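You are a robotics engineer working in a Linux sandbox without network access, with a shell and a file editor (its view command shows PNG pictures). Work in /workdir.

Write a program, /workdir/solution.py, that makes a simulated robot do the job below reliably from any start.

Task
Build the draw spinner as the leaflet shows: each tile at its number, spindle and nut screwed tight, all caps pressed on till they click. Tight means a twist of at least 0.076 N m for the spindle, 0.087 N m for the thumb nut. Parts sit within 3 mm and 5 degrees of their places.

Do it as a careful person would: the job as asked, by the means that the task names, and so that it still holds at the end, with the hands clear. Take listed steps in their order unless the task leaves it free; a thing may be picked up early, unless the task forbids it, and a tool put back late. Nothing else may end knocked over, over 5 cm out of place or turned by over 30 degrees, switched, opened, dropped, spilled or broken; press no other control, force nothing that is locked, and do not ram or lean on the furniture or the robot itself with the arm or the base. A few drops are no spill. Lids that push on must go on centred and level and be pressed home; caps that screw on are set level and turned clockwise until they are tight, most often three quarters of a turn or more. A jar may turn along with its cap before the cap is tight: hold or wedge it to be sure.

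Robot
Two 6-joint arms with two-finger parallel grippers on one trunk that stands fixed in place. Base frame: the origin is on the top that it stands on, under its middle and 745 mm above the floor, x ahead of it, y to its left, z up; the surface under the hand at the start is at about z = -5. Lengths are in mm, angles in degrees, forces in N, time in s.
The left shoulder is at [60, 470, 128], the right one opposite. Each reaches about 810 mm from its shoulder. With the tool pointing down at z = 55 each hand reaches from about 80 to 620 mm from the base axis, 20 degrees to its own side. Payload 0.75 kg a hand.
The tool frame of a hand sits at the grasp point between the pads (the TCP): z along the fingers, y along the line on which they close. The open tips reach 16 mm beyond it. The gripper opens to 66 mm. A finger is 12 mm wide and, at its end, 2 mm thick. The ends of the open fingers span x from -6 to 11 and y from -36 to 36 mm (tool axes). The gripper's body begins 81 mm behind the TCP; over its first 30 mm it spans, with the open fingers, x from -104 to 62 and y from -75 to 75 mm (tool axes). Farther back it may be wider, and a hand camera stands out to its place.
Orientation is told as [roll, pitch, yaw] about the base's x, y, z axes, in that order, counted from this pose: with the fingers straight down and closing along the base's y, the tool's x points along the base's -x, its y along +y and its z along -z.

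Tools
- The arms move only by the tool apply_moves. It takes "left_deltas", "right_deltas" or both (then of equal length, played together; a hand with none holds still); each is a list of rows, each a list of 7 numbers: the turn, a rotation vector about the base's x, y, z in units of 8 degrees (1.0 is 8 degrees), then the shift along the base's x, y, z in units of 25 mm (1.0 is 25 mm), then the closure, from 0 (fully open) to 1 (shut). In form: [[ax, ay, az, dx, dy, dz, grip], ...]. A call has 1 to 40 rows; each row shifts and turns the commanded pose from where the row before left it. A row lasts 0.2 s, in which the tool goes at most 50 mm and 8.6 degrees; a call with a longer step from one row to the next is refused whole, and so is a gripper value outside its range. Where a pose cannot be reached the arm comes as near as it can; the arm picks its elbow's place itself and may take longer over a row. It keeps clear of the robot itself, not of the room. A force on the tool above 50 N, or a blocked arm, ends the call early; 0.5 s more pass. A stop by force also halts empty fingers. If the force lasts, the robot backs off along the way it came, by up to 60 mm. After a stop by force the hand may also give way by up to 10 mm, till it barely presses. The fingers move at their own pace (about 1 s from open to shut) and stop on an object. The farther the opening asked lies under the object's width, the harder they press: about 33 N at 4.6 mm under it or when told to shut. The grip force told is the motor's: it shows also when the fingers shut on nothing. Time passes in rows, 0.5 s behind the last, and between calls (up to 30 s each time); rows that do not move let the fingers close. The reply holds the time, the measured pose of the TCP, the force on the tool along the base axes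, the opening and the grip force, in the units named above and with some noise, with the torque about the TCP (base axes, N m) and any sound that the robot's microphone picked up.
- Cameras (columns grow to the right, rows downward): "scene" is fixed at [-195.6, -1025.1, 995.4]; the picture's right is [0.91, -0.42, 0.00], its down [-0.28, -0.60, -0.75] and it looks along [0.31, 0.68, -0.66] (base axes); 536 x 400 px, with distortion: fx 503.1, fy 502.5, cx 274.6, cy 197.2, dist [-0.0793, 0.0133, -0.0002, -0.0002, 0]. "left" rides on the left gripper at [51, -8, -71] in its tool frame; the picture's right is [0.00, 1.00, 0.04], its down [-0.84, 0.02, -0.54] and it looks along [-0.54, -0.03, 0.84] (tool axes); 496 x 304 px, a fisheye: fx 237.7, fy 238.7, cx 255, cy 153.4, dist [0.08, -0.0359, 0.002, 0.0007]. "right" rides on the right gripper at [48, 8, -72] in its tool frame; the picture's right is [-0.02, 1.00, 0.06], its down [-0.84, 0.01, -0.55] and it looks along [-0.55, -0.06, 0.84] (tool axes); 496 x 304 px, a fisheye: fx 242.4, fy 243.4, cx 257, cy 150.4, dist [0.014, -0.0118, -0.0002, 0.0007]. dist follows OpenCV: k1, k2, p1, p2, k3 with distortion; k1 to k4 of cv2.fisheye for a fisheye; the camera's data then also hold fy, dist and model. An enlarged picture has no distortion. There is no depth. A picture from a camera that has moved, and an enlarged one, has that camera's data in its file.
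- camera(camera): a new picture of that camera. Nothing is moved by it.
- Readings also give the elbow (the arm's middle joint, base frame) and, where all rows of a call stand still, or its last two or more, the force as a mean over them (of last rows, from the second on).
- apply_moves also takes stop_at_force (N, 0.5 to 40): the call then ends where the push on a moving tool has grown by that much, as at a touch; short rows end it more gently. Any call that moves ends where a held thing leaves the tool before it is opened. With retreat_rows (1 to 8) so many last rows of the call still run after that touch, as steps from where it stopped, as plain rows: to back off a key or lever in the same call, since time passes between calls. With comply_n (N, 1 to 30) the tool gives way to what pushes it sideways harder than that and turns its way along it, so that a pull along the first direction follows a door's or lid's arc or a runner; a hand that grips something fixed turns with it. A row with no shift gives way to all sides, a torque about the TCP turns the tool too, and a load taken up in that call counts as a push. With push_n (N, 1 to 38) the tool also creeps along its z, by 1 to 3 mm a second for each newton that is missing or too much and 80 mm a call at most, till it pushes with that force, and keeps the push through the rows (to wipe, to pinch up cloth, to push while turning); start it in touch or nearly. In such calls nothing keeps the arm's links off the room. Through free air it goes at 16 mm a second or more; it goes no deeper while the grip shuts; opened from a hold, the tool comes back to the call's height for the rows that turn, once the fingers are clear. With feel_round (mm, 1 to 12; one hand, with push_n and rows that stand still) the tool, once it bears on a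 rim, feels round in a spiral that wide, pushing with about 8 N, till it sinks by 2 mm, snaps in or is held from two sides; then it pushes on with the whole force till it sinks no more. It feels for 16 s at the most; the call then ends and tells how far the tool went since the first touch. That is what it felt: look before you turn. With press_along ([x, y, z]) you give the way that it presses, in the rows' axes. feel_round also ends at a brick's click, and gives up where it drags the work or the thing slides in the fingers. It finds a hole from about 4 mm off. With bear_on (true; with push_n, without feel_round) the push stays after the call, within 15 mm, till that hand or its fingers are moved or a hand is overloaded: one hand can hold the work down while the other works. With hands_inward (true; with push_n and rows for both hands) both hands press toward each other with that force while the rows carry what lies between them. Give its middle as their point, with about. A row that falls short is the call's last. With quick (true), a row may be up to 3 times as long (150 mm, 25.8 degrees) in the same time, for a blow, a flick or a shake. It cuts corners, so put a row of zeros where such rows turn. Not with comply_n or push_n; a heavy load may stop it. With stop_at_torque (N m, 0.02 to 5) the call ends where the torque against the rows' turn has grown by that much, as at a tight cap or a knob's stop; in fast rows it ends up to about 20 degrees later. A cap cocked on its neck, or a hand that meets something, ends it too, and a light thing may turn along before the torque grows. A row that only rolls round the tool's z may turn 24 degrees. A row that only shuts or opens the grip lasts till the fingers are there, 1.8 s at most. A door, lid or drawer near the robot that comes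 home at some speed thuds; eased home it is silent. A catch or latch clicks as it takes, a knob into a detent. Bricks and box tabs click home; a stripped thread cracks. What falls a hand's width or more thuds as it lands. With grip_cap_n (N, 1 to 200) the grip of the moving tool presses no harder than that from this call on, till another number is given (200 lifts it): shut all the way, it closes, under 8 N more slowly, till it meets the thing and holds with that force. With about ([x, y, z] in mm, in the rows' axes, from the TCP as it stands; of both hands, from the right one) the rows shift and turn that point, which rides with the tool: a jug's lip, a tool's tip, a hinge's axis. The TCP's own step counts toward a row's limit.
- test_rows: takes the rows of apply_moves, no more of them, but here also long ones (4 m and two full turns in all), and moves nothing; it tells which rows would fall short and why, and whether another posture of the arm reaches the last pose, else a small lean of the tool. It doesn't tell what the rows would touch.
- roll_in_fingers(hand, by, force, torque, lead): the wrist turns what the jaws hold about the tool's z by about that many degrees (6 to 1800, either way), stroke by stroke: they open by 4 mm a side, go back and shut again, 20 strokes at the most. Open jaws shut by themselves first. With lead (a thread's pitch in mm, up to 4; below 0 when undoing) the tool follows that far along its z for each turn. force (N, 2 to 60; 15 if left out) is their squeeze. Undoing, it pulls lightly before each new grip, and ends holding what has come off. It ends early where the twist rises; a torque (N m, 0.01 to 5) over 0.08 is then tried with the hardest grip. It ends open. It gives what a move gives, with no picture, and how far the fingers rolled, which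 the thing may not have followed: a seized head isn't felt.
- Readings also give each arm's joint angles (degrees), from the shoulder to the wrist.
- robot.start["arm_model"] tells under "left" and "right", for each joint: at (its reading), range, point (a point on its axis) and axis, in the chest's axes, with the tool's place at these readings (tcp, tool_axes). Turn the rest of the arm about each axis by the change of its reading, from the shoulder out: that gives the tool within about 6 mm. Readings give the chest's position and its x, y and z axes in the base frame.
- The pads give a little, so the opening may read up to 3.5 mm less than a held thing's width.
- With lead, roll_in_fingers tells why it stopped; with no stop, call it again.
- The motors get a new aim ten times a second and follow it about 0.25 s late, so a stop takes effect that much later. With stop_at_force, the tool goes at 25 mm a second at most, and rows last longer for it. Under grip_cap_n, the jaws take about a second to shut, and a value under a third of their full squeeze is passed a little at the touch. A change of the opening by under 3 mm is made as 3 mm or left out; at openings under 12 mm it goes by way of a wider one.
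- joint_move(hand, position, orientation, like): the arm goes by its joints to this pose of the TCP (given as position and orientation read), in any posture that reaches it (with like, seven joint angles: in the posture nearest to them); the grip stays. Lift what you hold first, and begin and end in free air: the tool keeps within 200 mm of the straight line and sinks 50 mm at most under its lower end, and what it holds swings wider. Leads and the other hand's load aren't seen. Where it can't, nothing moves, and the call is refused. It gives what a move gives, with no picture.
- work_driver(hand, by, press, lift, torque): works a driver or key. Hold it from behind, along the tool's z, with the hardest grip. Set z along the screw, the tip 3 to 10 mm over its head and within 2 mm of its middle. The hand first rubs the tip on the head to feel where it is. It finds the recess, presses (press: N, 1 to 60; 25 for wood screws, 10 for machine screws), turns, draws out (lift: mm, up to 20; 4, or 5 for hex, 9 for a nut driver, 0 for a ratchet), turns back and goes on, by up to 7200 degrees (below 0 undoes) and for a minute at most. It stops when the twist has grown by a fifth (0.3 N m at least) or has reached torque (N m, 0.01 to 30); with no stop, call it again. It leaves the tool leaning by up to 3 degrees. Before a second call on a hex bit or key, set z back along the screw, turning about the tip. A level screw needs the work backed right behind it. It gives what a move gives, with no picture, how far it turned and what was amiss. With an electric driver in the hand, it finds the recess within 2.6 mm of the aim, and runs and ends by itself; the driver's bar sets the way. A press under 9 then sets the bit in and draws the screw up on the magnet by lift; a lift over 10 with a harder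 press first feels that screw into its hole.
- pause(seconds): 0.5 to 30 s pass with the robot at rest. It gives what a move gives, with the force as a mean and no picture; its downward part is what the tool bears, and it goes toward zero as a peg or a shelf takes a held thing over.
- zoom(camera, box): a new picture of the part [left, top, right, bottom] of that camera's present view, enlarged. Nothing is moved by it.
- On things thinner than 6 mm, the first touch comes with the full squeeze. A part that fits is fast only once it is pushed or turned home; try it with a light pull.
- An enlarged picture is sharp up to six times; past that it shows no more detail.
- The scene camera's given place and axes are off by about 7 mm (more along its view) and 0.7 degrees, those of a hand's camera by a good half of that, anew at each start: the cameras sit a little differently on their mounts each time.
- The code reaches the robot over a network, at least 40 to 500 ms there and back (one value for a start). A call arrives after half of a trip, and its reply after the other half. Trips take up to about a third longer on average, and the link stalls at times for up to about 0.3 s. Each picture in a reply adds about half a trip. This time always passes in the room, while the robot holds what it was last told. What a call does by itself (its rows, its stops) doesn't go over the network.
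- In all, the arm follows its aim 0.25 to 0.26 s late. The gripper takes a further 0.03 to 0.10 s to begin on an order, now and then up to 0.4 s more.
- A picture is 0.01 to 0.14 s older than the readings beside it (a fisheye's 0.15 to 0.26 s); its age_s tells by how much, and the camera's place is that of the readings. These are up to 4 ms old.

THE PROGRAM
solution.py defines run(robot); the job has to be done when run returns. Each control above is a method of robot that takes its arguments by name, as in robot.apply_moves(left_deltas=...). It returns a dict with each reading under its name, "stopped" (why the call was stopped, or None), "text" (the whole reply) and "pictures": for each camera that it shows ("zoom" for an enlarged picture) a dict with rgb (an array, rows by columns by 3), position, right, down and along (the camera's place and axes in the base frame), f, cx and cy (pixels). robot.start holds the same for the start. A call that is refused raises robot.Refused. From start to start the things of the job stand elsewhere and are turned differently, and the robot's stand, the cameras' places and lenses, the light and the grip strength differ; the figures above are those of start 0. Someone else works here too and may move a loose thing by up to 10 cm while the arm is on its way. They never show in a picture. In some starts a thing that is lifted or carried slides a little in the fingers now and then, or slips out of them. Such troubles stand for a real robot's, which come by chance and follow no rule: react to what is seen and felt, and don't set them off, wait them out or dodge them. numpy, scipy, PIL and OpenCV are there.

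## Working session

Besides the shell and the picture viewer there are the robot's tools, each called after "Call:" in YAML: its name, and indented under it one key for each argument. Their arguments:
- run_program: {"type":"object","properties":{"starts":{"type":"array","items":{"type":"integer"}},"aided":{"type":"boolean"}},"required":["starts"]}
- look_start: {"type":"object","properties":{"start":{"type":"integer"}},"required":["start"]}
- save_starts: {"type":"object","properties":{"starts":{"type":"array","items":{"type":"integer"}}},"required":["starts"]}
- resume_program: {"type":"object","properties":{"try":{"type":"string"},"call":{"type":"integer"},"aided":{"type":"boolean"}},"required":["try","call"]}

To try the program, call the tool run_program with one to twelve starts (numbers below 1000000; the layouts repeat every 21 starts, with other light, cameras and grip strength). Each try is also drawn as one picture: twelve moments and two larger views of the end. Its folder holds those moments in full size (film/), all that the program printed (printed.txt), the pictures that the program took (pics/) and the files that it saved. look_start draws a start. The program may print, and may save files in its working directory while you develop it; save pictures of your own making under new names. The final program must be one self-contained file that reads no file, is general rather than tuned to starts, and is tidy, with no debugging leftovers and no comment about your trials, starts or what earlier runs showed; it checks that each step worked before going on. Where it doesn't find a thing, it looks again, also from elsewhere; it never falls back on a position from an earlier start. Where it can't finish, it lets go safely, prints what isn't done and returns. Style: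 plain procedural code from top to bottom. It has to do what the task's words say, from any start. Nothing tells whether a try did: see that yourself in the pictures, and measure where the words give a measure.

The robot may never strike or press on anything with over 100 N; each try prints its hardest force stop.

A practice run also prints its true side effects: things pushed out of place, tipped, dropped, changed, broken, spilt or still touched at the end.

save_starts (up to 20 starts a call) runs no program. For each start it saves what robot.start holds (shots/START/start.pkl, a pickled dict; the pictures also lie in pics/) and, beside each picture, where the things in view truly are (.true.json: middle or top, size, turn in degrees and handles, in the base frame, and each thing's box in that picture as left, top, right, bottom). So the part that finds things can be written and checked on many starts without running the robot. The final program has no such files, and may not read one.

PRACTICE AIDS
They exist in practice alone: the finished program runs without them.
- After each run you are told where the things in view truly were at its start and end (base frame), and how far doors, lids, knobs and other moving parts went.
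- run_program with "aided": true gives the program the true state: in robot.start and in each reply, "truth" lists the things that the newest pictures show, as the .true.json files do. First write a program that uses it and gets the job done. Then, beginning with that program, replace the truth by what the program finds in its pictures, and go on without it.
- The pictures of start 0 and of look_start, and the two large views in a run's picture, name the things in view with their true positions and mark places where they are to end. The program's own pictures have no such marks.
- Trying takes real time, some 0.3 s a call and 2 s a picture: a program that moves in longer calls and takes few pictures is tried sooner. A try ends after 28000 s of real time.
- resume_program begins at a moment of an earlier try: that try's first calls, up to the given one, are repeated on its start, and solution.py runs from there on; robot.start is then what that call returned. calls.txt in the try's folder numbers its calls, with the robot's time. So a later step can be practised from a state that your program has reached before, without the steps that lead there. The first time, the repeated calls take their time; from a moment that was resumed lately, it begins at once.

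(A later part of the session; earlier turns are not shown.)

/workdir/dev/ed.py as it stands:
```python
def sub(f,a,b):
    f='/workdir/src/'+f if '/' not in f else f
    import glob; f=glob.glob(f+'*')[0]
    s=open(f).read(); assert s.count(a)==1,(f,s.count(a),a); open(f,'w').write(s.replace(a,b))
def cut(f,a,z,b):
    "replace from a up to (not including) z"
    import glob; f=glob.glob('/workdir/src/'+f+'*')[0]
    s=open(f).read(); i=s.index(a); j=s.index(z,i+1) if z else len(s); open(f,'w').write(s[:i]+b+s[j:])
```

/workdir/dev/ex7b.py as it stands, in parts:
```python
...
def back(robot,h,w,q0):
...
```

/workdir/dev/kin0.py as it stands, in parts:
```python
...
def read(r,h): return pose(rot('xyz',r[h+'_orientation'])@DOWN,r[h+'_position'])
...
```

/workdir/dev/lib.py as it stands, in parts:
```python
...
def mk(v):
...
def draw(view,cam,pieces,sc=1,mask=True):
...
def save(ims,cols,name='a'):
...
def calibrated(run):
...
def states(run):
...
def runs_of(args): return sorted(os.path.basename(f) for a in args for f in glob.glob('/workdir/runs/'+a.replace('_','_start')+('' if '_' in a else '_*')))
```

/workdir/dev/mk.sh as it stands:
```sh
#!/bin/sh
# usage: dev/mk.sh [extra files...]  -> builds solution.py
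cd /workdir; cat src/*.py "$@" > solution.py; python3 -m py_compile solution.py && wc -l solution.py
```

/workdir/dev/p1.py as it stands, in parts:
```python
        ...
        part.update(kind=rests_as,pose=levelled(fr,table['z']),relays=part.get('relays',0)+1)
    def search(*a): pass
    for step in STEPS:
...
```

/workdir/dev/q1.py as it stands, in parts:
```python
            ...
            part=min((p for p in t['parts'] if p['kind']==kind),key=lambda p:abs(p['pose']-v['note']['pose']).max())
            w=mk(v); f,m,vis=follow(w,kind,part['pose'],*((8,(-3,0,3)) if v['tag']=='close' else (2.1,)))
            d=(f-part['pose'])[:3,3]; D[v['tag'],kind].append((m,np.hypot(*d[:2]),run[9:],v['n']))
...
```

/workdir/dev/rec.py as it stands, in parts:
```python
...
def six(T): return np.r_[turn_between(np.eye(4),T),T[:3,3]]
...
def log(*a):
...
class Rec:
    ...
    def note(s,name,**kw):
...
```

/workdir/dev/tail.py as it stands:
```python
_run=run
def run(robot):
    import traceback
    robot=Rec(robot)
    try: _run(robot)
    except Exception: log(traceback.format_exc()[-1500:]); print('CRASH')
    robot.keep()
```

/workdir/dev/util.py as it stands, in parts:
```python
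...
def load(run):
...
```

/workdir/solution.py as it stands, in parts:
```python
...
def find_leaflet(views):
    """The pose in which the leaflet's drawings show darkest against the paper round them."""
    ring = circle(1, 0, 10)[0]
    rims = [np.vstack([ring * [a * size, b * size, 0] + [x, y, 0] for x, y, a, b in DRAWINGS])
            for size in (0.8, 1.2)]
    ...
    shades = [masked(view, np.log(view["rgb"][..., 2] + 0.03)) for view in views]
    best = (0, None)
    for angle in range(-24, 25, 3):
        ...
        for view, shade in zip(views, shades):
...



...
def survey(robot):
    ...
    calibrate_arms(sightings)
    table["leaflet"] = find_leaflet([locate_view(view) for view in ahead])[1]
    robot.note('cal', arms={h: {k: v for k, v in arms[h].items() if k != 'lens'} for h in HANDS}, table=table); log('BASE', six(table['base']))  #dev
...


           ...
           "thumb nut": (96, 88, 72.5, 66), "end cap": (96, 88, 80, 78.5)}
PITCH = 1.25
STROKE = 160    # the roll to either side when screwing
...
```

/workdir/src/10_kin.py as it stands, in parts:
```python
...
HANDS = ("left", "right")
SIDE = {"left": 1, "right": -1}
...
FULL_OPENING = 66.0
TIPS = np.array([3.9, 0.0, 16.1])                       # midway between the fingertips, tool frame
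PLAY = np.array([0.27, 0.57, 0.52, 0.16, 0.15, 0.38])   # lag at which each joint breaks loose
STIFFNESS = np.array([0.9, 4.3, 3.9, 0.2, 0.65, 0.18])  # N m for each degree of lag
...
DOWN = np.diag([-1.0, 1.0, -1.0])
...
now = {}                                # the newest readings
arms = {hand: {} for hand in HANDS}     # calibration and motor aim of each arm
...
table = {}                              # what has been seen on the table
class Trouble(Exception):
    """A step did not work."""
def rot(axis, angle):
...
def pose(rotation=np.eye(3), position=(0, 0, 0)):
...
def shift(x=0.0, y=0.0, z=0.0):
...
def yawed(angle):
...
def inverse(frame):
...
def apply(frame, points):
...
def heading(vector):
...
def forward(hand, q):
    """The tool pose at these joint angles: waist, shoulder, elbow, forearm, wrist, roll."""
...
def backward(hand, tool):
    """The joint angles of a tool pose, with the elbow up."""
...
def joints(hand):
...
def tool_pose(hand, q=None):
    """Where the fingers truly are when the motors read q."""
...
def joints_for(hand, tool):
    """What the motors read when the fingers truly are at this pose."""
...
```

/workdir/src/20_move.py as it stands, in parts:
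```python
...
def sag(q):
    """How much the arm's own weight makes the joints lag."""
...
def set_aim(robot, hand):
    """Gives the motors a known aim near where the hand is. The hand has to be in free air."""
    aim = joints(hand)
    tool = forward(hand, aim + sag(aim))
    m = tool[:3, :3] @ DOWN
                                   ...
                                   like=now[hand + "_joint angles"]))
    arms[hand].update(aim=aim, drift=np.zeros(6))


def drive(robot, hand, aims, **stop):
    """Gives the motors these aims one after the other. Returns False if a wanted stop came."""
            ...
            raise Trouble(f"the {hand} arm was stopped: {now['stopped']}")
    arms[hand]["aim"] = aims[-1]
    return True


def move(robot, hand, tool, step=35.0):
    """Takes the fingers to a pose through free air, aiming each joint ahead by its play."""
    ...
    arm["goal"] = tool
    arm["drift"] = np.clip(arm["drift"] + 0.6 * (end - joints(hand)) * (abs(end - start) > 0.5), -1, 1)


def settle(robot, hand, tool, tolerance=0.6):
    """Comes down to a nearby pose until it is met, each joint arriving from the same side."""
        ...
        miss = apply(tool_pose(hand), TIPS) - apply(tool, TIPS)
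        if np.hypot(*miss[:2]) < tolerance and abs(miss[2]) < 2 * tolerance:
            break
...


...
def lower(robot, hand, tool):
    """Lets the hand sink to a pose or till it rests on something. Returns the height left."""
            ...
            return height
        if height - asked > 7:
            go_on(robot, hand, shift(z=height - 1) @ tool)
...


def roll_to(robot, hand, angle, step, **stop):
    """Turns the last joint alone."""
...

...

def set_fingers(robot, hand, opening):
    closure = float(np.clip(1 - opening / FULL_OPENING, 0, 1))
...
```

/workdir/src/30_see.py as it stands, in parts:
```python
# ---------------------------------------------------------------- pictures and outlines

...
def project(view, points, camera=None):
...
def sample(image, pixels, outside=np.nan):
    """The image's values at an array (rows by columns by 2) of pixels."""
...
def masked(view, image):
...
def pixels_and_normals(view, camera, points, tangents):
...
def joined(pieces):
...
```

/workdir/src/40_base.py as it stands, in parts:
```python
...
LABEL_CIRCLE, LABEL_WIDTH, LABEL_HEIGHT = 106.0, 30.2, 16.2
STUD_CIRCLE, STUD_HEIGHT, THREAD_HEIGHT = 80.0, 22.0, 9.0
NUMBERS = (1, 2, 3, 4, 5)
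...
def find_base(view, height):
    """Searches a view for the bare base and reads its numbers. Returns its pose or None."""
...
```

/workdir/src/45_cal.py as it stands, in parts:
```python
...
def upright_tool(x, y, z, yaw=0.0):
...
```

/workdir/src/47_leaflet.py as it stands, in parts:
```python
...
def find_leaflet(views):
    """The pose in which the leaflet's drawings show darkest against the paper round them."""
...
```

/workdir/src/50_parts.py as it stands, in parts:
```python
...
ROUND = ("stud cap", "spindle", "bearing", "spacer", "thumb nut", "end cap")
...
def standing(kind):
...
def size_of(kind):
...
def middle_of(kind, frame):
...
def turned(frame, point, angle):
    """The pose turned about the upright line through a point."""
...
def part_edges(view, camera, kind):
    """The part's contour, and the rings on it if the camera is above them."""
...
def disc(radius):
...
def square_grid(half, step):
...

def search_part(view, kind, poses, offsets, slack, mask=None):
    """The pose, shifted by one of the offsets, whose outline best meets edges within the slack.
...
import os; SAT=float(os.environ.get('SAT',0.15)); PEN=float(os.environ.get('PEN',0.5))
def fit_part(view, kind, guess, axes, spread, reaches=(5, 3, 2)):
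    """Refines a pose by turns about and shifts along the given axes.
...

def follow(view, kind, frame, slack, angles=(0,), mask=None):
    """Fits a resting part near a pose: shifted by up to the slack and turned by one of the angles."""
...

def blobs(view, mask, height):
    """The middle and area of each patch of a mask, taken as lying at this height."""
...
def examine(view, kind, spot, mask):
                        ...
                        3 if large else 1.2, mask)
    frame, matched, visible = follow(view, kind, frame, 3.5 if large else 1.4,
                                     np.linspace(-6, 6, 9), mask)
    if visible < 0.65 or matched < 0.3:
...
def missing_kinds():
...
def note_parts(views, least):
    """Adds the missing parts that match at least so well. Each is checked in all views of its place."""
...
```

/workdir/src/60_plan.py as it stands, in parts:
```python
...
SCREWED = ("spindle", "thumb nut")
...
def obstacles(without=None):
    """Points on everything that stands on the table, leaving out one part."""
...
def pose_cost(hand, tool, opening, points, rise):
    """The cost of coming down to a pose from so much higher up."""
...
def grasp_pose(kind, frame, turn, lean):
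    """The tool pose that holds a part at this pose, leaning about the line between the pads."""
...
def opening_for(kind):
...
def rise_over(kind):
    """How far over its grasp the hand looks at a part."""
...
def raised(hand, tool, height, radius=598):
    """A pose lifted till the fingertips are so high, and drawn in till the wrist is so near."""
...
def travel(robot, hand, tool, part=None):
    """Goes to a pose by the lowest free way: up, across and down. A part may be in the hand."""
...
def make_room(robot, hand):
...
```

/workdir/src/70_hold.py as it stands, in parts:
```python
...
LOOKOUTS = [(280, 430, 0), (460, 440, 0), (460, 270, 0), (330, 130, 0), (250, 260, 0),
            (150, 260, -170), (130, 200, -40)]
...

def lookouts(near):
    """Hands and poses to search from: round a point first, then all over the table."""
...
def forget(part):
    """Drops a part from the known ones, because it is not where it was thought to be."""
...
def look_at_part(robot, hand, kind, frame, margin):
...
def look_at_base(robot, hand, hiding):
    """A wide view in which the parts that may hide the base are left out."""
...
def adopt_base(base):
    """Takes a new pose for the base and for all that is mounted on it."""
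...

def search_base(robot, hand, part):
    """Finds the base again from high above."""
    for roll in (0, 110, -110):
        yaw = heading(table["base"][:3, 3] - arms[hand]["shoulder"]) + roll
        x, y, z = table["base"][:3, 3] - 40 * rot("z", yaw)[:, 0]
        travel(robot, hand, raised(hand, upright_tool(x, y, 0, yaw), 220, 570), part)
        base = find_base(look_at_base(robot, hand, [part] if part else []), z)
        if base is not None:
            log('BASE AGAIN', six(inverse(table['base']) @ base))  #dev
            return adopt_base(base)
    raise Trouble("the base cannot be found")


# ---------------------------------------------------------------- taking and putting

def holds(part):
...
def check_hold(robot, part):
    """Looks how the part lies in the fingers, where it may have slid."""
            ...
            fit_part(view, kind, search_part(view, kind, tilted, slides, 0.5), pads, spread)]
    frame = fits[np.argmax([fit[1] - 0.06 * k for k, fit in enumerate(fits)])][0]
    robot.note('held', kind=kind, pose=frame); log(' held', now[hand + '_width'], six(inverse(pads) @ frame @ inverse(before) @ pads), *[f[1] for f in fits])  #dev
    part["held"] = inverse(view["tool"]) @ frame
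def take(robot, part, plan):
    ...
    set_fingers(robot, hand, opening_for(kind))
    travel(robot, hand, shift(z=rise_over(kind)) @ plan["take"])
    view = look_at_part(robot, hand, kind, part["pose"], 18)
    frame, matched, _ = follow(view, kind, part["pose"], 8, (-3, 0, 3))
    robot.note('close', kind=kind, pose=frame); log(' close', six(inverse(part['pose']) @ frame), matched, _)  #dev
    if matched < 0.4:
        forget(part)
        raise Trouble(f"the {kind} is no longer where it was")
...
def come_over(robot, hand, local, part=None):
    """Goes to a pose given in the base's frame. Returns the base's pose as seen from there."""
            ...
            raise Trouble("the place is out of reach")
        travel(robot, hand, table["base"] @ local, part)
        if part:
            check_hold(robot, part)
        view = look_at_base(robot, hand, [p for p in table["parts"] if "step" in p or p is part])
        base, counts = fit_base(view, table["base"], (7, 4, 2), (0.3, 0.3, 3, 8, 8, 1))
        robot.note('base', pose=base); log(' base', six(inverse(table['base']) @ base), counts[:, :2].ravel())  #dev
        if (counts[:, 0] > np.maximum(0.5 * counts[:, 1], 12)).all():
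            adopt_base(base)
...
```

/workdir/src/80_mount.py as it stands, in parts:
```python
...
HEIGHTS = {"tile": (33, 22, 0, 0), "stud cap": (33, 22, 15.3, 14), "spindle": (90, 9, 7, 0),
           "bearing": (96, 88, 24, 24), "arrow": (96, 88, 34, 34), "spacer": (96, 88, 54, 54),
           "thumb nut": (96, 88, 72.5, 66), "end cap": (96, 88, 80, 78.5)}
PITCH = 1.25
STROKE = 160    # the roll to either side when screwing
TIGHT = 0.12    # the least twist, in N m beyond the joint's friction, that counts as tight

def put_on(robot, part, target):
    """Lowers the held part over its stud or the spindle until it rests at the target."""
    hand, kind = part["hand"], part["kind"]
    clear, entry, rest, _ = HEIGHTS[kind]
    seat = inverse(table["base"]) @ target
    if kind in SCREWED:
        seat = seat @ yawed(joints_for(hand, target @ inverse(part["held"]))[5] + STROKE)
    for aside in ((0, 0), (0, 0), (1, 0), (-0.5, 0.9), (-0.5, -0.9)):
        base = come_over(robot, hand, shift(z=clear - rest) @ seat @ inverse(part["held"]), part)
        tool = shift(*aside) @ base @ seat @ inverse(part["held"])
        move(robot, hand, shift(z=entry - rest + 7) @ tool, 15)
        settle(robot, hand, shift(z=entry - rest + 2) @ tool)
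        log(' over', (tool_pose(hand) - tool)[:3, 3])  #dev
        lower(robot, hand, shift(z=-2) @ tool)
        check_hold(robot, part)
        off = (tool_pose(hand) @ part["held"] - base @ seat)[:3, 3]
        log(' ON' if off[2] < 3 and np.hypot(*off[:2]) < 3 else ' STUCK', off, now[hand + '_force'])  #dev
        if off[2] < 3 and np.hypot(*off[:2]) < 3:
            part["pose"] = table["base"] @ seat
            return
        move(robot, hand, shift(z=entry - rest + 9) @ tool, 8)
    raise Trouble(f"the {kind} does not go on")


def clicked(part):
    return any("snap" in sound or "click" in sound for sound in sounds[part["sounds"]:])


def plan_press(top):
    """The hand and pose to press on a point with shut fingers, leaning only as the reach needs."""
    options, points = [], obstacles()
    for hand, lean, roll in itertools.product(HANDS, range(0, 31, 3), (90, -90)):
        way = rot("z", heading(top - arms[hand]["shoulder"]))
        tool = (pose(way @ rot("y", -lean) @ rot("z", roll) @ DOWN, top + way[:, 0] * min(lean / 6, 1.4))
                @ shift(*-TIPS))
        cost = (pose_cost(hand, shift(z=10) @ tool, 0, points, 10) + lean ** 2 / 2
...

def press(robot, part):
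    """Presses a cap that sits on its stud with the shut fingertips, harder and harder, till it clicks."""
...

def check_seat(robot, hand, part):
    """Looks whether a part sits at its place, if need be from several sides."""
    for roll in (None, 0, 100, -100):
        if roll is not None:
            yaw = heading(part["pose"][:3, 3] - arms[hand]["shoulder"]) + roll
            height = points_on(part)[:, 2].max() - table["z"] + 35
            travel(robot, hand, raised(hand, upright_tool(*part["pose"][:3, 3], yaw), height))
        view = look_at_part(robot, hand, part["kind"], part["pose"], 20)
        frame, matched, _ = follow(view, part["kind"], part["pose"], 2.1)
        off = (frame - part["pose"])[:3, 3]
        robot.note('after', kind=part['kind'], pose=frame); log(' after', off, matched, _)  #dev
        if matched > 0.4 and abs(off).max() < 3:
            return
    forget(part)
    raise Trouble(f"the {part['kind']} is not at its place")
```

View /workdir/dev/out/a.png

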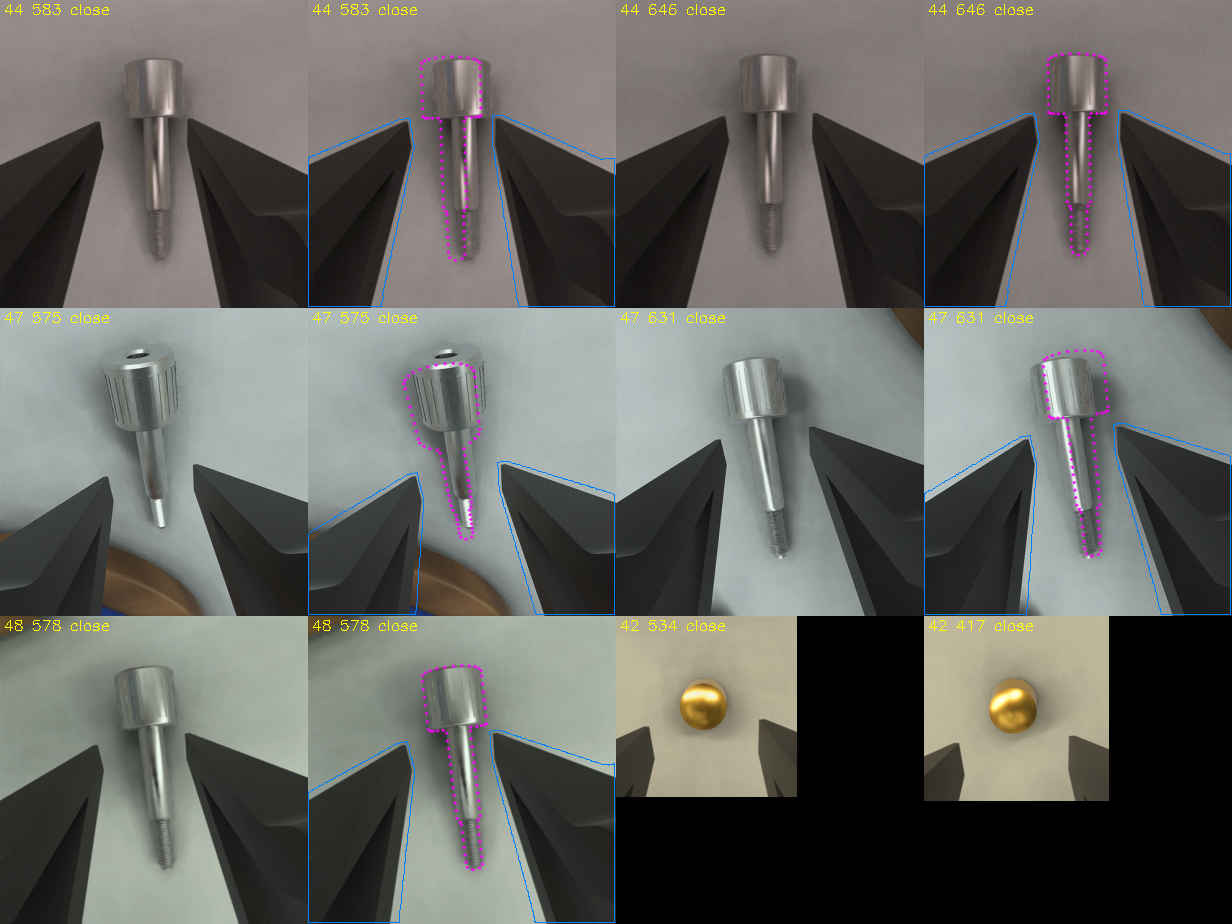

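```bash
cd /workdir/dev && cat > /tmp/e.py <<'E'
import sys; sys.path.insert(0,'/workdir/dev')
from ed import *
cut('50','def search_part','def fit_part','''def detail(view):
    """How much fine structure the picture has at each pixel, in units of its noise."""
    shade = np.sqrt(view["rgb"].mean(2))
    grain = abs(cv2.GaussianBlur(shade, (0, 0), 1.0) - cv2.GaussianBlur(shade, (0, 0), 2.0))
    return grain / max(np.median(grain), np.float32(0.0005))


def search_part(view, kind, poses, offsets, slack, mask=None):
    """The pose, shifted by one of the offsets, whose outline best meets edges within the slack.

    The picture should be even just outside the contour, and a mask should lie inside it only."""
    image, best = masked(view, view["rgb"]), (-np.inf, None)
    busy = np.tanh((detail(view) / THR) ** 2)
    busy[cv2.dilate(view["fingers"].astype(np.uint8), disc(2)) > 0] = 0.2
    for frame in poses:
        camera = inverse(frame) @ view["camera"]
        pieces = part_edges(view, camera, kind)
        points, tangents = joined(pieces)
        across = pixels_and_normals(view, camera, points, tangents)[1]
        across *= max(slack * view["f"] / apply(inverse(camera), points.mean(0))[2], 1.5)
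        pixels = project(view, apply(frame, points) + offsets[:, None])
        step = sample(image, pixels - across) - sample(image, pixels + across)
        score = np.nan_to_num(np.tanh(abs(step).sum(2) / SAT), nan=0.4).mean(1)
        apart = -PEN * np.mean([sample(busy, pixels + k * across, 0.2) for k in (2, 3, 4)], axis=0)
        if mask is not None:
            apart += 1.5 * (sample(mask, pixels - across, 0) - sample(mask, pixels + across, 0))
        score += apart[:, :len(pieces[0][0])].mean(1)
        if score.max() > best[0]:
            best = score.max(), shift(*offsets[score.argmax()]) @ frame
    return best[1]

import os; SAT=float(os.environ.get('SAT',0.15)); PEN=float(os.environ.get('PEN',0.5)); THR=float(os.environ.get('THR',5))
''')
E
python3 /tmp/e.py
cat > q2.py <<'E'
# offline: draw close fits.  python3 q2.py tags kinds scale runs
exec(open("lib.py").read())
import sys
ims=[]
for run in runs_of(sys.argv[4:]):
    S,V=calibrated(run); A=states(run)
    for v in V:
        if v['tag'] in sys.argv[1].split(',') and any(k in v['note']['kind'] for k in sys.argv[2].split(',')):
            kind=v['note']['kind']; t=A[v['n']-1][1]
            part=min((p for p in t['parts'] if p['kind']==kind),key=lambda p:abs(p['pose']-v['note']['pose']).max())
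            w=mk(v); f,m,vis=follow(w,kind,part['pose'],*((8,np.linspace(-6,6,9)) if v['tag']=='close' else (2.1,)))
            cam=inverse(f)@w['camera']; im=draw(w,cam,part_edges(w,cam,kind),float(sys.argv[3]),False); c=im.shape[1]//4; im=im[:,c:-c].copy()
            cv2.putText(im,f"{run[9:]}:{v['n']} {m:.2f}",(3,14),0,.5,(0,255,255),1); ims.append(im)
save(ims,7)
E
PEN=1 SAT=0.2 python3 q2.py close lying 0.7 026; PEN=1 SAT=0.2 python3 q1.py close,after all 026
```

```text
('after', 'arrow') 6 med 0.72 rms 0.85 44:827=0.59/0.9 47:850=0.71/0.9 43:766=0.72/0.7 50:959=0.72/0.8 42:941=0.74/1.1
('after', 'bearing') 7 med 0.52 rms 0.73 44:787=0.48/0.7 42:775=0.50/0.9 44:785=0.50/0.9 50:918=0.52/0.4 43:724=0.54/0.6
('after', 'end cap') 5 med 0.89 rms 0.41 50:1163=0.83/0.4 48:894=0.88/0.3 44:983=0.89/0.5 47:1038=0.92/0.5 43:951=0.99/0.3
('after', 'spacer') 6 med 0.87 rms 0.63 43:805=0.75/0.3 44:865=0.81/0.6 47:888=0.86/0.7 42:978=0.87/0.5 48:780=0.87/0.7
('after', 'spindle') 6 med 0.55 rms 0.76 44:744=0.46/0.7 42:735=0.47/0.9 48:669=0.49/0.7 50:876=0.55/1.1 47:752=0.58/0.2
('after', 'stud cap') 33 med 0.74 rms 0.96 50:523=0.00/3.0 42:573=0.42/1.9 42:395=0.56/0.3 42:452=0.58/0.5 50:506=0.60/1.0
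('after', 'thumb nut') 5 med 0.6 rms 1.01 47:1001=0.57/0.8 48:862=0.58/0.4 44:954=0.60/2.0 50:1129=0.62/0.3 43:915=0.68/0.4
('after', 'tile') 30 med 0.73 rms 0.87 50:251=0.48/1.4 47:299=0.54/1.5 43:276=0.58/0.1 50:322=0.60/0.9 50:195=0.62/0.8
('close', 'arrow') 7 med 0.9 rms 1.0 44:791=0.78/1.3 50:924=0.87/0.4 47:818=0.89/0.2 42:780=0.90/1.8 42:908=0.91/0.1
('close', 'bearing') 7 med 0.81 rms 1.12 44:749=0.72/1.4 50:882=0.76/0.6 43:686=0.79/0.3 42:740=0.81/1.4 48:674=0.84/0.2
('close', 'end cap') 5 med 0.9 rms 0.95 48:867=0.84/0.1 50:1134=0.85/0.8 44:959=0.90/1.5 47:1007=0.91/1.1 43:921=0.99/0.5
('close', 'lying spindle') 14 med 0.53 rms 2.01 50:758=0.38/5.0 44:583=0.41/3.2 44:646=0.42/0.3 47:575=0.44/0.4 47:649=0.45/0.2
('close', 'spacer') 6 med 0.85 rms 0.88 43:772=0.79/0.1 48:750=0.83/1.0 42:947=0.83/1.0 44:832=0.85/0.9 47:856=0.90/1.0
('close', 'spindle') 6 med 0.54 rms 2.22 50:796=0.42/3.3 44:673=0.50/1.1 42:664=0.53/1.2 43:601=0.54/1.7 48:602=0.57/0.6
('close', 'stud cap') 36 med 0.78 rms 1.68 44:514=0.00/7.3 47:382=0.62/3.2 44:311=0.63/0.6 48:470=0.68/0.7 48:483=0.68/1.9
('close', 'thumb nut') 9 med 0.75 rms 1.4 48:785=0.71/0.6 44:870=0.71/1.8 47:919=0.71/2.1 42:984=0.74/1.0 43:837=0.75/1.0
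('close', 'tile') 38 med 0.83 rms 1.95 48:93=0.06/9.2 48:206=0.74/0.6 47:159=0.75/0.5 50:278=0.75/1.1 42:192=0.75/1.2
```

View /workdir/dev/out/a.png

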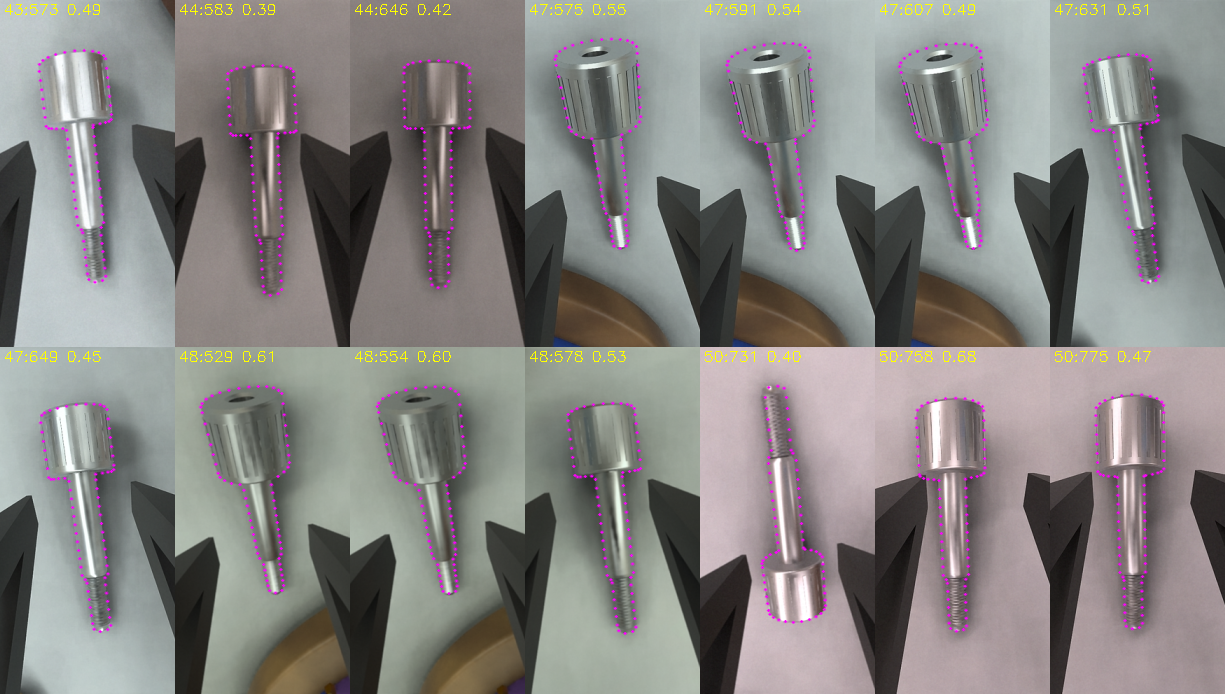

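```bash
cd /workdir/dev && cat > /tmp/e.py <<'E'
import sys; sys.path.insert(0,'/workdir/dev')
from ed import *
sub('50',"\nimport os; SAT=float(os.environ.get('SAT',0.15)); PEN=float(os.environ.get('PEN',0.5)); THR=float(os.environ.get('THR',5))\n","\n\n")
sub('50','/ THR','/ 5'); sub('50','/ SAT','/ 0.2'); sub('50','-PEN * np.mean','-np.mean')
sub('50','''    shade = np.sqrt(view["rgb"].mean(2))
    grain = abs(cv2.GaussianBlur(shade, (0, 0), 1.0) - cv2.GaussianBlur(shade, (0, 0), 2.0))
    steel = ((grain > 7 * max(np.median(grain), 0.0005)) & free).astype(np.uint8)
''','''    steel = ((detail(view) > 7) & free).astype(np.uint8)
''')
cut('50','def follow','def blobs','''def follow(view, kind, frame, slack, swing=0, mask=None):
    """Fits a resting part near a pose: shifted by up to the slack and turned by up to the swing."""
    middle, turns = middle_of(kind, frame), kind not in ROUND
    angles = np.arange(-swing, swing + 1, 1.5) if turns else [0]
    frame = search_part(view, kind, [turned(frame, middle, angle) for angle in angles],
                        square_grid(slack, 0.7), 0.8, mask)
    return fit_part(view, kind, frame, shift(*middle), [0.2, 0.2, 3 if turns else 0.01, 3, 3, 1.2])


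''')
sub('50','''follow(view, kind, frame, 3.5 if large else 1.4,
                                     np.linspace(-6, 6, 9), mask)''','follow(view, kind, frame, 3.5 if large else 1.4, 6, mask)')
sub('70','8, (-3, 0, 3))','8, 6)')
sub('70','if matched < 0.4:\n        forget','if matched < (0.3 if "spindle" in kind else 0.45):\n        forget')
for f in ('q1.py','q2.py'):
    s=open(f).read().replace('(8,(-3,0,3))','(8,6)').replace('(8,np.linspace(-6,6,9))','(8,6)'); open(f,'w').write(s)
E
python3 /tmp/e.py
cat > q3.py <<'E'
# offline: survey finding against truth
exec(open("lib.py").read())
import sys,time
cv2.setNumThreads(1)
NAME={'brass stud cap':'stud cap','ball bearing':'bearing','spinner arrow':'arrow','white spacer':'spacer','green end cap':'end cap'}
for run in runs_of(sys.argv[1:]):
    S,V=calibrated(run); L=load(run); ncal=[n for n,name,*_ in L if name=='note:cal'][0]; V=[v for v in V if 18<v['n']<=ncal]
    table['parts']=[]; t0=time.time()
    if 'leaflet' not in table: table['leaflet']=find_leaflet([mk(v) for v in V if v['tag']=='leaflet'])[1]
    note_parts([mk(v) for v in V if v['tag']!='leaflet'],0.5)
    T={(t['name'],tuple(t['centre'])) for v in V+[S] for t in v.get('truth') or []}
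    out=[]
    for p in sorted(table['parts'],key=lambda p:p['match']):
        d=min([np.hypot(*(middle_of(p['kind'],p['pose'])-c)[:2]) for n,c in T if standing(p['kind']) in n] or [-1])
        if d>12 or len(out)<3: out.append(f"{p['kind']} {p['match']:.2f} {d:.0f}")
    print(run,missing_kinds(),round(time.time()-t0),out,flush=True)
E
(python3 q3.py 025_2{1,2,3,4,5,6,7,8,9} > /tmp/a.txt 2>&1 &) ; python3 q3.py 025_3{0,1} 026; sleep 5; cat /tmp/a.txt
```

```text
025_start30 [] 21 ['stud cap 0.62 8', 'bearing 0.69 10', 'lying spindle 0.74 8']
025_start31 [] 25 ['lying spindle 0.73 3', 'end cap 0.76 3', 'spacer 0.81 3']
026_start42 [] 28 ['stud cap 0.64 3', 'stud cap 0.75 2', 'stud cap 0.77 5']
026_start43 [] 23 ['lying spindle 0.70 5', 'bearing 0.76 4', 'tile 0.78 5']
026_start44 ['tile'] 21 ['lying spindle 0.64 3', 'stud cap 0.68 2', 'stud cap 0.69 3']
026_start47 [] 22 ['lying spindle 0.75 6', 'tile 0.78 7', 'tile 0.79 4']
026_start48 [] 24 ['stud cap 0.65 1', 'end cap 0.70 1', 'stud cap 0.71 1']
026_start50 [] 22 ['bearing 0.61 6', 'lying spindle 0.68 7', 'end cap 0.77 6']
025_start21 [] 31 ['spindle 0.70 2', 'tile 0.71 3', 'stud cap 0.71 4']
025_start22 [] 23 ['lying spindle 0.63 4', 'stud cap 0.72 4', 'stud cap 0.79 4']
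025_start23 ['tile'] 21 ['lying spindle 0.70 3', 'bearing 0.76 2', 'end cap 0.80 2']
025_start24 [] 20 ['tile 0.73 2', 'spindle 0.75 2', 'stud cap 0.78 1']
025_start25 [] 18 ['spindle 0.74 6', 'bearing 0.77 3', 'stud cap 0.78 6']
025_start26 [] 19 ['stud cap 0.59 4', 'stud cap 0.66 2', 'lying spindle 0.69 3']
025_start27 ['stud cap'] 23 ['stud cap 0.66 2', 'tile 0.78 3', 'bearing 0.79 2']
025_start28 [] 23 ['bearing 0.74 4', 'lying spindle 0.76 4', 'end cap 0.79 3']
```

```bash
cd /workdir/dev && cat > /tmp/e.py <<'E'
import sys; sys.path.insert(0,'/workdir/dev')
from ed import *
# moving
sub('20','''    aim = joints(hand)
    tool = forward(hand, aim + sag(aim))''','''    aim = joints(hand) + arms[hand]["drift"]
    tool = forward(hand, aim + sag(aim))''')
sub('20','    arms[hand].update(aim=aim, drift=np.zeros(6))\n','    arms[hand]["aim"] = aim\n')
sub('20','''    arm["drift"] = np.clip(arm["drift"] + 0.6 * (end - joints(hand)) * (abs(end - start) > 0.5), -1, 1)
''','''    miss = (end - joints(hand)) * (abs(end - start) > 0.5)
    arm["drift"] = np.clip(arm["drift"] + 0.3 * miss, -0.8, 0.8)


def levers(hand, q):
    """For each joint, the torque in N m that a newton upward on the fingertips makes."""
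    heights = [apply(tool_pose(hand, q + step), TIPS)[2] for step in np.eye(6) * 0.01]
    return np.degrees(heights - apply(tool_pose(hand, q), TIPS)[2]) / 0.01 / 1000


def softness(hand):
    """How far the fingertips give way to a newton upward."""
    return 1000 * np.radians(levers(hand, joints(hand)) ** 2 / STIFFNESS).sum()
''')
sub('20','abs(miss[2]) < 2 * tolerance','abs(miss[2]) < tolerance + softness(hand)')
sub('20','if height - asked > 7:','if height - asked > 4 + 4.5 * softness(hand):')
cut('20','def roll_to','def set_fingers','''def glide(robot, hand, aim, step, **stop):
    """Leads the motors evenly to an aim, no joint turning farther than the step in a row."""
    count = int(abs(aim - arms[hand]["aim"]).max() / step) + 1
    return drive(robot, hand, np.linspace(arms[hand]["aim"], aim, count + 1)[1:], **stop)


def roll_to(robot, hand, angle, step, **stop):
    """Turns the last joint alone."""
    return glide(robot, hand, np.r_[arms[hand]["aim"][:5], angle], step, **stop)


def bear_down(robot, hand, q, force):
    """Aims the joints so far past q that the fingertips push straight down with this force."""
    lag = -force * levers(hand, q) / STIFFNESS
    glide(robot, hand, q + lag + np.clip(lag, -PLAY, PLAY), 0.7)


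''')
# looking
cut('70','def lookouts','def search(','''def overlooks(hand, point, distance, asides=(0,), part=None):
    """Free poses from which the hand's camera sees a point past the fingers."""
    way, points = rot("z", heading(point - arms[hand]["shoulder"])), obstacles(without=part)
    for roll, aside in itertools.product((0, 110, -110, 55, -55), asides):
        for lean in (0, 12, 24, 36):
            tool = (pose(way @ rot("y", -lean) @ rot("z", roll) @ DOWN, point)
                    @ shift(-40, aside, -distance))
            if pose_cost(hand, tool, FULL_OPENING, points, 0) < 60:
                yield tool
                break


def lookouts(near):
    """Hands and poses to search from: round a point first, then all over the table."""
    hands = sorted(HANDS, key=lambda hand: np.linalg.norm(near - arms[hand]["shoulder"]))
    for tool in overlooks(hands[0], np.r_[near[:2], table["z"]], 210):
        yield hands[0], tool
    for roll, hand, (x, y, _) in itertools.product((0, 150), hands, LOOKOUTS):
        spot = np.array([x, y * SIDE[hand], 0])
        yaw = heading(spot - arms[hand]["shoulder"]) + roll * SIDE[hand]
        tool = raised(hand, upright_tool(*spot - 70 * rot("z", yaw)[:, 0], yaw), 200, 570)
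        if pose_cost(hand, tool, FULL_OPENING, obstacles(), 0) < 200:
            yield hand, tool


''')
cut('70','def search_base','# ------','''def search_base(robot, hand, part):
    """Finds the base again from high above, looking past the part that the hand may hold."""
    opening, middle = now[hand + "_width"], table["base"][:3, 3]
    for tool in overlooks(hand, middle, 220, (0, 120, -120), part):
        travel(robot, hand, tool, part)
        set_fingers(robot, hand, 0 if part else FULL_OPENING)
        base = find_base(look_at_base(robot, hand, [part] if part else []), middle[2])
        if base is not None:
            log('BASE AGAIN', six(inverse(table['base']) @ base))  #dev
            set_fingers(robot, hand, 0 if part else opening)
            return adopt_base(base)
    raise Trouble("the base cannot be found")


''')
sub('70','''    frame = fits[np.argmax([fit[1] - 0.06 * k for k, fit in enumerate(fits)])][0]
''','''    frame = fits[np.argmax([max(fits[0][1], 0.38), fits[1][1] - 0.06, fits[2][1] - 0.12])][0]
''')
sub('70','''    travel(robot, hand, shift(z=rise_over(kind)) @ plan["take"])
''','''    travel(robot, hand, shift(z=rise_over(kind)) @ plan["take"])
    set_aim(robot, hand)
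''')
sub('70','''        travel(robot, hand, table["base"] @ local, part)
''','''        travel(robot, hand, table["base"] @ local, part)
        set_aim(robot, hand)
''')
sub('70','(0.3, 0.3, 3, 8, 8, 1)','(0.3, 0.3, 0.7, 2, 2, 1)')
sub('70','if (counts[:, 0] > np.maximum(0.5 * counts[:, 1], 12)).all():','if counts[0, 0] >= 10 and (counts[:, 0] >= [0.6, 0.5] * counts[:, 1]).all():')
# mounting
cut('80','def put_on','def clicked','''def put_on(robot, part, target):
    """Lowers the held part over its stud or the spindle until it rests at the target."""
    hand, kind = part["hand"], part["kind"]
    clear, entry, rest, _ = HEIGHTS[kind]
    seat = inverse(table["base"]) @ target
    if kind in SCREWED:
        seat = seat @ yawed(joints_for(hand, target @ inverse(part["held"]))[5] + STROKE)

    def rests_on(base):
        off = (tool_pose(hand) @ part["held"] - base @ seat)[:3, 3]
        log(' ON' if abs(off[2]) < 3.5 and np.hypot(*off[:2]) < 3 else ' STUCK', off, now[hand + '_force'])  #dev
        return abs(off[2]) < 3.5 and np.hypot(*off[:2]) < 3

    for count, aside in enumerate([(0, 0)] * 3 + [(1, 0), (-0.5, 0.9), (-0.5, -0.9)]):
        if count == 2:
            search_base(robot, hand, part)
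        base = come_over(robot, hand, shift(z=clear - rest) @ seat @ inverse(part["held"]), part)
        if kind in SCREWED and (abs(part["held"][0, 2]) > 0.07 or abs(part["held"][0, 3]) > 3):
            raise Trouble(f"the {kind} sits askew in the fingers")
        tool = shift(*aside) @ base @ seat @ inverse(part["held"])
        over = shift(z=entry - rest + 2 + softness(hand)) @ tool
        move(robot, hand, shift(z=5) @ over, 15)
        settle(robot, hand, over)
        log(' over', (tool_pose(hand) - over)[:3, 3], softness(hand))  #dev
        lower(robot, hand, shift(z=-2) @ tool)
        if not rests_on(base):
            check_hold(robot, part)
        if rests_on(base):
            part["pose"] = table["base"] @ seat
            return
        move(robot, hand, shift(z=7) @ over, 8)
    raise Trouble(f"the {kind} does not go on")


''')
cut('80','def press','def check_seat','''def touch(robot, hand, tool):
    """Sets the fingertips down at a pose, anew if they land off it."""
    for _ in range(4):
        move(robot, hand, shift(z=10) @ tool, 15)
        settle(robot, hand, shift(z=5) @ tool)
        lower(robot, hand, shift(z=-1.5) @ tool)
        log(' touch', hand, 'lean', np.degrees(np.arccos(-tool[2, 2])), (tool_pose(hand) - tool)[:3, 3], softness(hand))  #dev
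        if np.hypot(*(tool_pose(hand) - tool)[:2, 3]) < 1.3:
            return


def press(robot, part):
    """Presses a cap that sits on its stud with the shut fingertips, ever harder, till it clicks."""
    hand, tool = plan_press(apply(part["pose"], (0, 0, size_of(part["kind"])[2])))
    local = inverse(table["base"]) @ tool
    outward = rot("z", heading(tool[:3, 3] - arms[hand]["shoulder"]))[:, 0]
    make_room(robot, hand)
    for farther in (0.4, 1.2, -0.4, 0.4):
        set_fingers(robot, hand, 0)
        tool = shift(*farther * outward) @ come_over(robot, hand, shift(z=20) @ local) @ local
        touch(robot, hand, tool)
        q, force = joints(hand), 12
        for _ in range(9):
            bear_down(robot, hand, q, force)
            log('  push', force, (tool_pose(hand) - tool)[:3, 3], now[hand + '_force'])  #dev
            if clicked(part) or (tool - tool_pose(hand))[2, 3] > 5:
                break
            force += np.clip(HARDEST_PUSH - np.linalg.norm(now[hand + "_force"]), -3, 6)
        log(' PRESSED' if clicked(part) else ' NO CLICK', force, (tool_pose(hand) - tool)[:3, 3], now[hand + '_force'], joints(hand) - q)  #dev
        bear_down(robot, hand, q, 0)
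        move(robot, hand, shift(z=20) @ tool, 10)
        if clicked(part):
            return
    raise Trouble(f"the {part['kind']} does not click")


def stroke_start(hand, part):
    """Joint angles with the roll joint's axis on that of the part, rolled right back."""
    x, y, z = grasp_pose(part["kind"], part["pose"], 0, 0)[:3, 3]
    q = backward(hand, upright_tool(x, y, z + arms[hand]["flange"][2, 3])) - arms[hand]["offsets"]
    return np.r_[q[:5], -STROKE]


def grip_anew(robot, hand, part):
    """Opens, rolls back and shuts again."""
    arm, q = arms[hand], stroke_start(hand, part)
    set_fingers(robot, hand, opening_for(part["kind"]))
    glide(robot, hand, np.r_[(q + arm["drift"])[:5], arm["aim"][5]], 2)
    roll_to(robot, hand, -STROKE, 23)
    off = (tool_pose(hand) - tool_pose(hand, q))[:3, 3]
    if np.hypot(*off[:2]) > 2 or abs(off[2]) > 1.5:
        settle(robot, hand, tool_pose(hand, q), 0.7)
        drive(robot, hand, [joints(hand) + arm["drift"]])
    log('  regrip', off, (tool_pose(hand) - tool_pose(hand, q))[:3, 3])  #dev
    set_fingers(robot, hand, 0)


def twist(robot, hand, friction):
    """Turns on in small steps. Returns how far the twist rose over the joint's friction."""
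    most = 0
    for _ in range(12):
        roll_to(robot, hand, arms[hand]["aim"][5] + 1.5, 8)
        most = max(most, now[hand + "_torque"][2] - friction)
        log('  twist', now[hand + '_torque'][2], friction, now[hand + '_width'], joints(hand)[5])  #dev
        if most > 1.6 * TIGHT:
            break
    return most


def screw(robot, hand, part):
    """Turns a part down its thread, stroke by stroke, until it is tight.

    The earlier on its way down it stops turning, the more often it has to withstand the twist."""
    kind, frictions, withstood = part["kind"], [], 0
    clear, _, rest, end = HEIGHTS[kind] + table["base"][2, 3]
    if "hand" not in part:
        set_fingers(robot, hand, opening_for(kind))
        local = inverse(table["base"]) @ tool_pose(hand, stroke_start(hand, part))
        base = come_over(robot, hand, shift(z=clear - rest) @ local)
        move(robot, hand, base @ shift(z=5) @ local, 12)
        part["hand"] = hand
        grip_anew(robot, hand, part)
    for _ in range(14):
        if not holds(part):
            raise Trouble(f"the fingers lost the {kind}")
        start = joints(hand)[5]
        free = roll_to(robot, hand, STROKE, 10, stop_at_torque=TIGHT)
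        part["pose"][2, 3] = max(part["pose"][2, 3] - PITCH * (joints(hand)[5] - start) / 360, end)
        log('  stroke', joints(hand)[5] - start, now[hand + '_torque'][2], now[hand + '_force'], now[hand + '_width'], (tool_pose(hand) - table['base'])[:3, 3])  #dev
        if free:
            frictions.append(now[hand + "_torque"][2])
        else:
            set_fingers(robot, hand, opening_for(kind))
            set_aim(robot, hand)
        grip_anew(robot, hand, part)
        if not free and twist(robot, hand, np.median(frictions or [0.15])) > TIGHT:
            withstood += 1
            if withstood > (part["pose"][2, 3] - end) / 2:
                part["pose"][2, 3] = end
                return
    raise Trouble(f"the {kind} does not get tight")


''')
cut('80','def check_seat',None,'''def check_seat(robot, hand, part):
    """Looks whether a part sits at its place, if need be from several sides."""
    kind = part["kind"]
    for tool in [None, *overlooks(hand, middle_of(kind, part["pose"]), 70 + size_of(kind)[2])]:
        if tool is not None:
            travel(robot, hand, tool)
            set_fingers(robot, hand, FULL_OPENING)
        view = look_at_part(robot, hand, kind, part["pose"], 20)
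        frame, matched, visible = follow(view, kind, part["pose"], 2.1)
        robot.note('after', kind=kind, pose=frame); log(' after', (frame - part["pose"])[:3, 3], matched, visible)  #dev
        if matched > 0.35 and visible > 0.4 and abs(frame - part["pose"])[:3, 3].max() < 3:
            return
    forget(part)
    raise Trouble(f"the {kind} is not at its place")


''')
sub('40','STUD_CIRCLE, STUD_HEIGHT, THREAD_HEIGHT = 80.0, 22.0, 9.0','STUD_CIRCLE, STUD_HEIGHT = 80.0, 22.0')
E
python3 /tmp/e.py; cd ..; dev/mk.sh dev/rec.py dev/tail.py; grep -h " after" runs/026*/log.txt | awk '{print $NF}' | sort -n | head -5
```

```text
1774 solution.py
0.0
0.86
0.92
0.96
0.99
```

```bash
cd /workdir/dev && cat > /tmp/e.py <<'E'
import sys; sys.path.insert(0,'/workdir/dev')
from ed import *
cut('80','PITCH = 1.25','def put_on','''HARDEST_PUSH = 44
PITCH = 1.25
STROKE = 160    # the roll to either side when screwing
TIGHT = 0.12    # the least twist, in N m beyond the joint's friction, that counts as tight


''')
sub('47','    return best\n','    return best[1]\n')
sub('47','best = (0, None)','best = (-np.inf, None)')
sub('70','for view in ahead])[1]','for view in ahead])')
for f in ('q3.py','p1.py'):
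    s=open(f).read().replace("=='leaflet'])[1]","=='leaflet'])"); open(f,'w').write(s)
E
python3 /tmp/e.py; cd ..; dev/mk.sh dev/rec.py dev/tail.py; python3 -m pyflakes solution.py 2>&1 | head
```

```text
1775 solution.py
python3.13: No module named pyflakes
```

Call:
run_program:
  starts: [42,50]
  aided: true

```text
start 42: the program ran to its end; ended at 2098 s after 1340 calls; force stops 0; side effects: none; picture: runs/028_start42/film.png
truly, at the start (base frame, mm): yellow team tile middle [147.0, 90.0, 2.0], turned 39.0 degrees; green team tile middle [396.0, 376.0, 2.0], turned -73.0 degrees; red team tile middle [175.0, 331.0, 2.0], turned 67.0 degrees; blue team tile middle [498.0, 120.0, 2.0], turned 101.0 degrees; purple team tile middle [380.0, -400.0, 2.0], turned 45.0 degrees; ball bearing middle [245.0, -357.0, 0.0], turned 1.0 degrees; spinner arrow middle [327.0, 145.0, 5.0], turned -47.0 degrees; white spacer middle [115.0, -235.0, 0.0], turned -53.0 degrees; brass stud cap middle [110.0, -132.0, 2.0], turned -93.0 degrees; brass stud cap middle [202.0, -231.0, 2.0], turned -73.0 degrees; brass stud cap middle [171.0, -223.0, 2.0], turned 29.0 degrees; brass stud cap middle [60.0, -315.0, 2.0], turned -143.0 degrees; brass stud cap middle [362.0, -521.0, 2.0], turned -67.0 degrees; spindle middle [418.0, -234.0, 39.0], turned -88.0 degrees; thumb nut middle [360.0, -258.0, 1.0], turned -113.0 degrees; green end cap middle [196.0, -461.0, 4.0], turned 166.0 degrees
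truly, at the end (base frame, mm): yellow team tile middle [275.0, -95.0, 27.0], turned -88.0 degrees; green team tile middle [319.0, -32.0, 27.0], turned -160.0 degrees; red team tile middle [392.0, -53.0, 27.0], turned 128.0 degrees; blue team tile middle [395.0, -131.0, 27.0], turned 56.0 degrees; purple team tile middle [323.0, -156.0, 27.0], turned -16.0 degrees; ball bearing middle [245.0, -357.0, 0.0], turned 1.0 degrees; spinner arrow middle [327.0, 145.0, 5.0], turned -47.0 degrees; white spacer middle [115.0, -235.0, 0.0], turned -53.0 degrees; brass stud cap middle [313.0, -18.0, 41.0], turned -88.0 degrees; brass stud cap middle [377.0, -48.0, 42.0], turned 171.0 degrees; brass stud cap middle [417.0, -52.0, 42.0], turned -115.0 degrees; brass stud cap middle [404.0, -44.0, 41.0], turned -83.0 degrees; brass stud cap middle [261.0, -96.0, 41.0], turned -3.0 degrees; spindle middle [418.0, -234.0, 39.0], turned -88.0 degrees; thumb nut middle [360.0, -258.0, 1.0], turned -113.0 degrees; green end cap middle [196.0, -461.0, 4.0], turned 166.0 degrees
887 s: the stud cap is not at its place
1025 s: the stud cap is not at its place
1276 s: the stud cap cannot be found
1438 s: the stud cap cannot be found
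1598 s: the stud cap cannot be found
1760 s: the stud cap cannot be found
1920 s: the stud cap cannot be found
2080 s: the stud cap cannot be found
Not done: stud cap 4, stud cap 5, spindle, bearing, arrow, spacer, thumb nut, end cap

start 50: the program ran to its end; ended at 1830 s after 1131 calls; force stops 0; side effects: none; picture: runs/028_start50/film.png
truly, at the start (base frame, mm): yellow team tile middle [287.0, 284.0, 3.0], turned 102.0 degrees; green team tile middle [442.0, 192.0, 3.0], turned 102.0 degrees; red team tile middle [102.0, 129.0, 3.0], turned 59.0 degrees; blue team tile middle [352.0, 161.0, 3.0], turned -59.0 degrees; purple team tile middle [471.0, 380.0, 3.0], turned 147.0 degrees; ball bearing middle [479.0, -362.0, 1.0], turned 80.0 degrees; spinner arrow middle [566.0, -295.0, 6.0], turned 172.0 degrees; white spacer middle [131.0, -359.0, 1.0], turned 131.0 degrees; brass stud cap middle [299.0, -197.0, 2.0], turned -52.0 degrees; brass stud cap middle [187.0, -187.0, 2.0], turned 167.0 degrees; brass stud cap middle [294.0, -339.0, 2.0], turned 132.0 degrees; brass stud cap middle [423.0, -349.0, 2.0], turned 12.0 degrees; brass stud cap middle [351.0, -412.0, 2.0], turned 147.0 degrees; spindle middle [446.0, -229.0, 5.0], turned -91.0 degrees; thumb nut middle [482.0, 74.0, 2.0], turned -103.0 degrees; green end cap middle [349.0, -327.0, 4.0], turned 128.0 degrees
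truly, at the end (base frame, mm): yellow team tile middle [326.0, -66.0, 28.0], turned -88.0 degrees; green team tile middle [369.0, -1.0, 28.0], turned -160.0 degrees; red team tile middle [444.0, -24.0, 28.0], turned 128.0 degrees; blue team tile middle [447.0, -100.0, 28.0], turned 56.0 degrees; purple team tile middle [373.0, -126.0, 28.0], turned -16.0 degrees; ball bearing middle [392.0, -64.0, 50.0], turned 53.0 degrees; spinner arrow middle [399.0, -68.0, 65.0], turned -27.0 degrees; white spacer middle [392.0, -63.0, 80.0], turned 13.0 degrees; brass stud cap middle [455.0, -15.0, 42.0], turned -74.0 degrees; brass stud cap middle [458.0, -109.0, 42.0], turned 147.0 degrees; brass stud cap middle [369.0, -140.0, 42.0], turned 146.0 degrees; brass stud cap middle [365.0, 12.0, 42.0], turned 109.0 degrees; brass stud cap middle [312.0, -66.0, 42.0], turned -166.0 degrees; spindle middle [392.0, -64.0, 65.0], turned -154.0 degrees; thumb nut middle [392.0, -64.0, 92.0], turned 35.0 degrees; green end cap middle [392.0, -64.0, 108.0], turned -126.0 degrees
The spinner is built.
```

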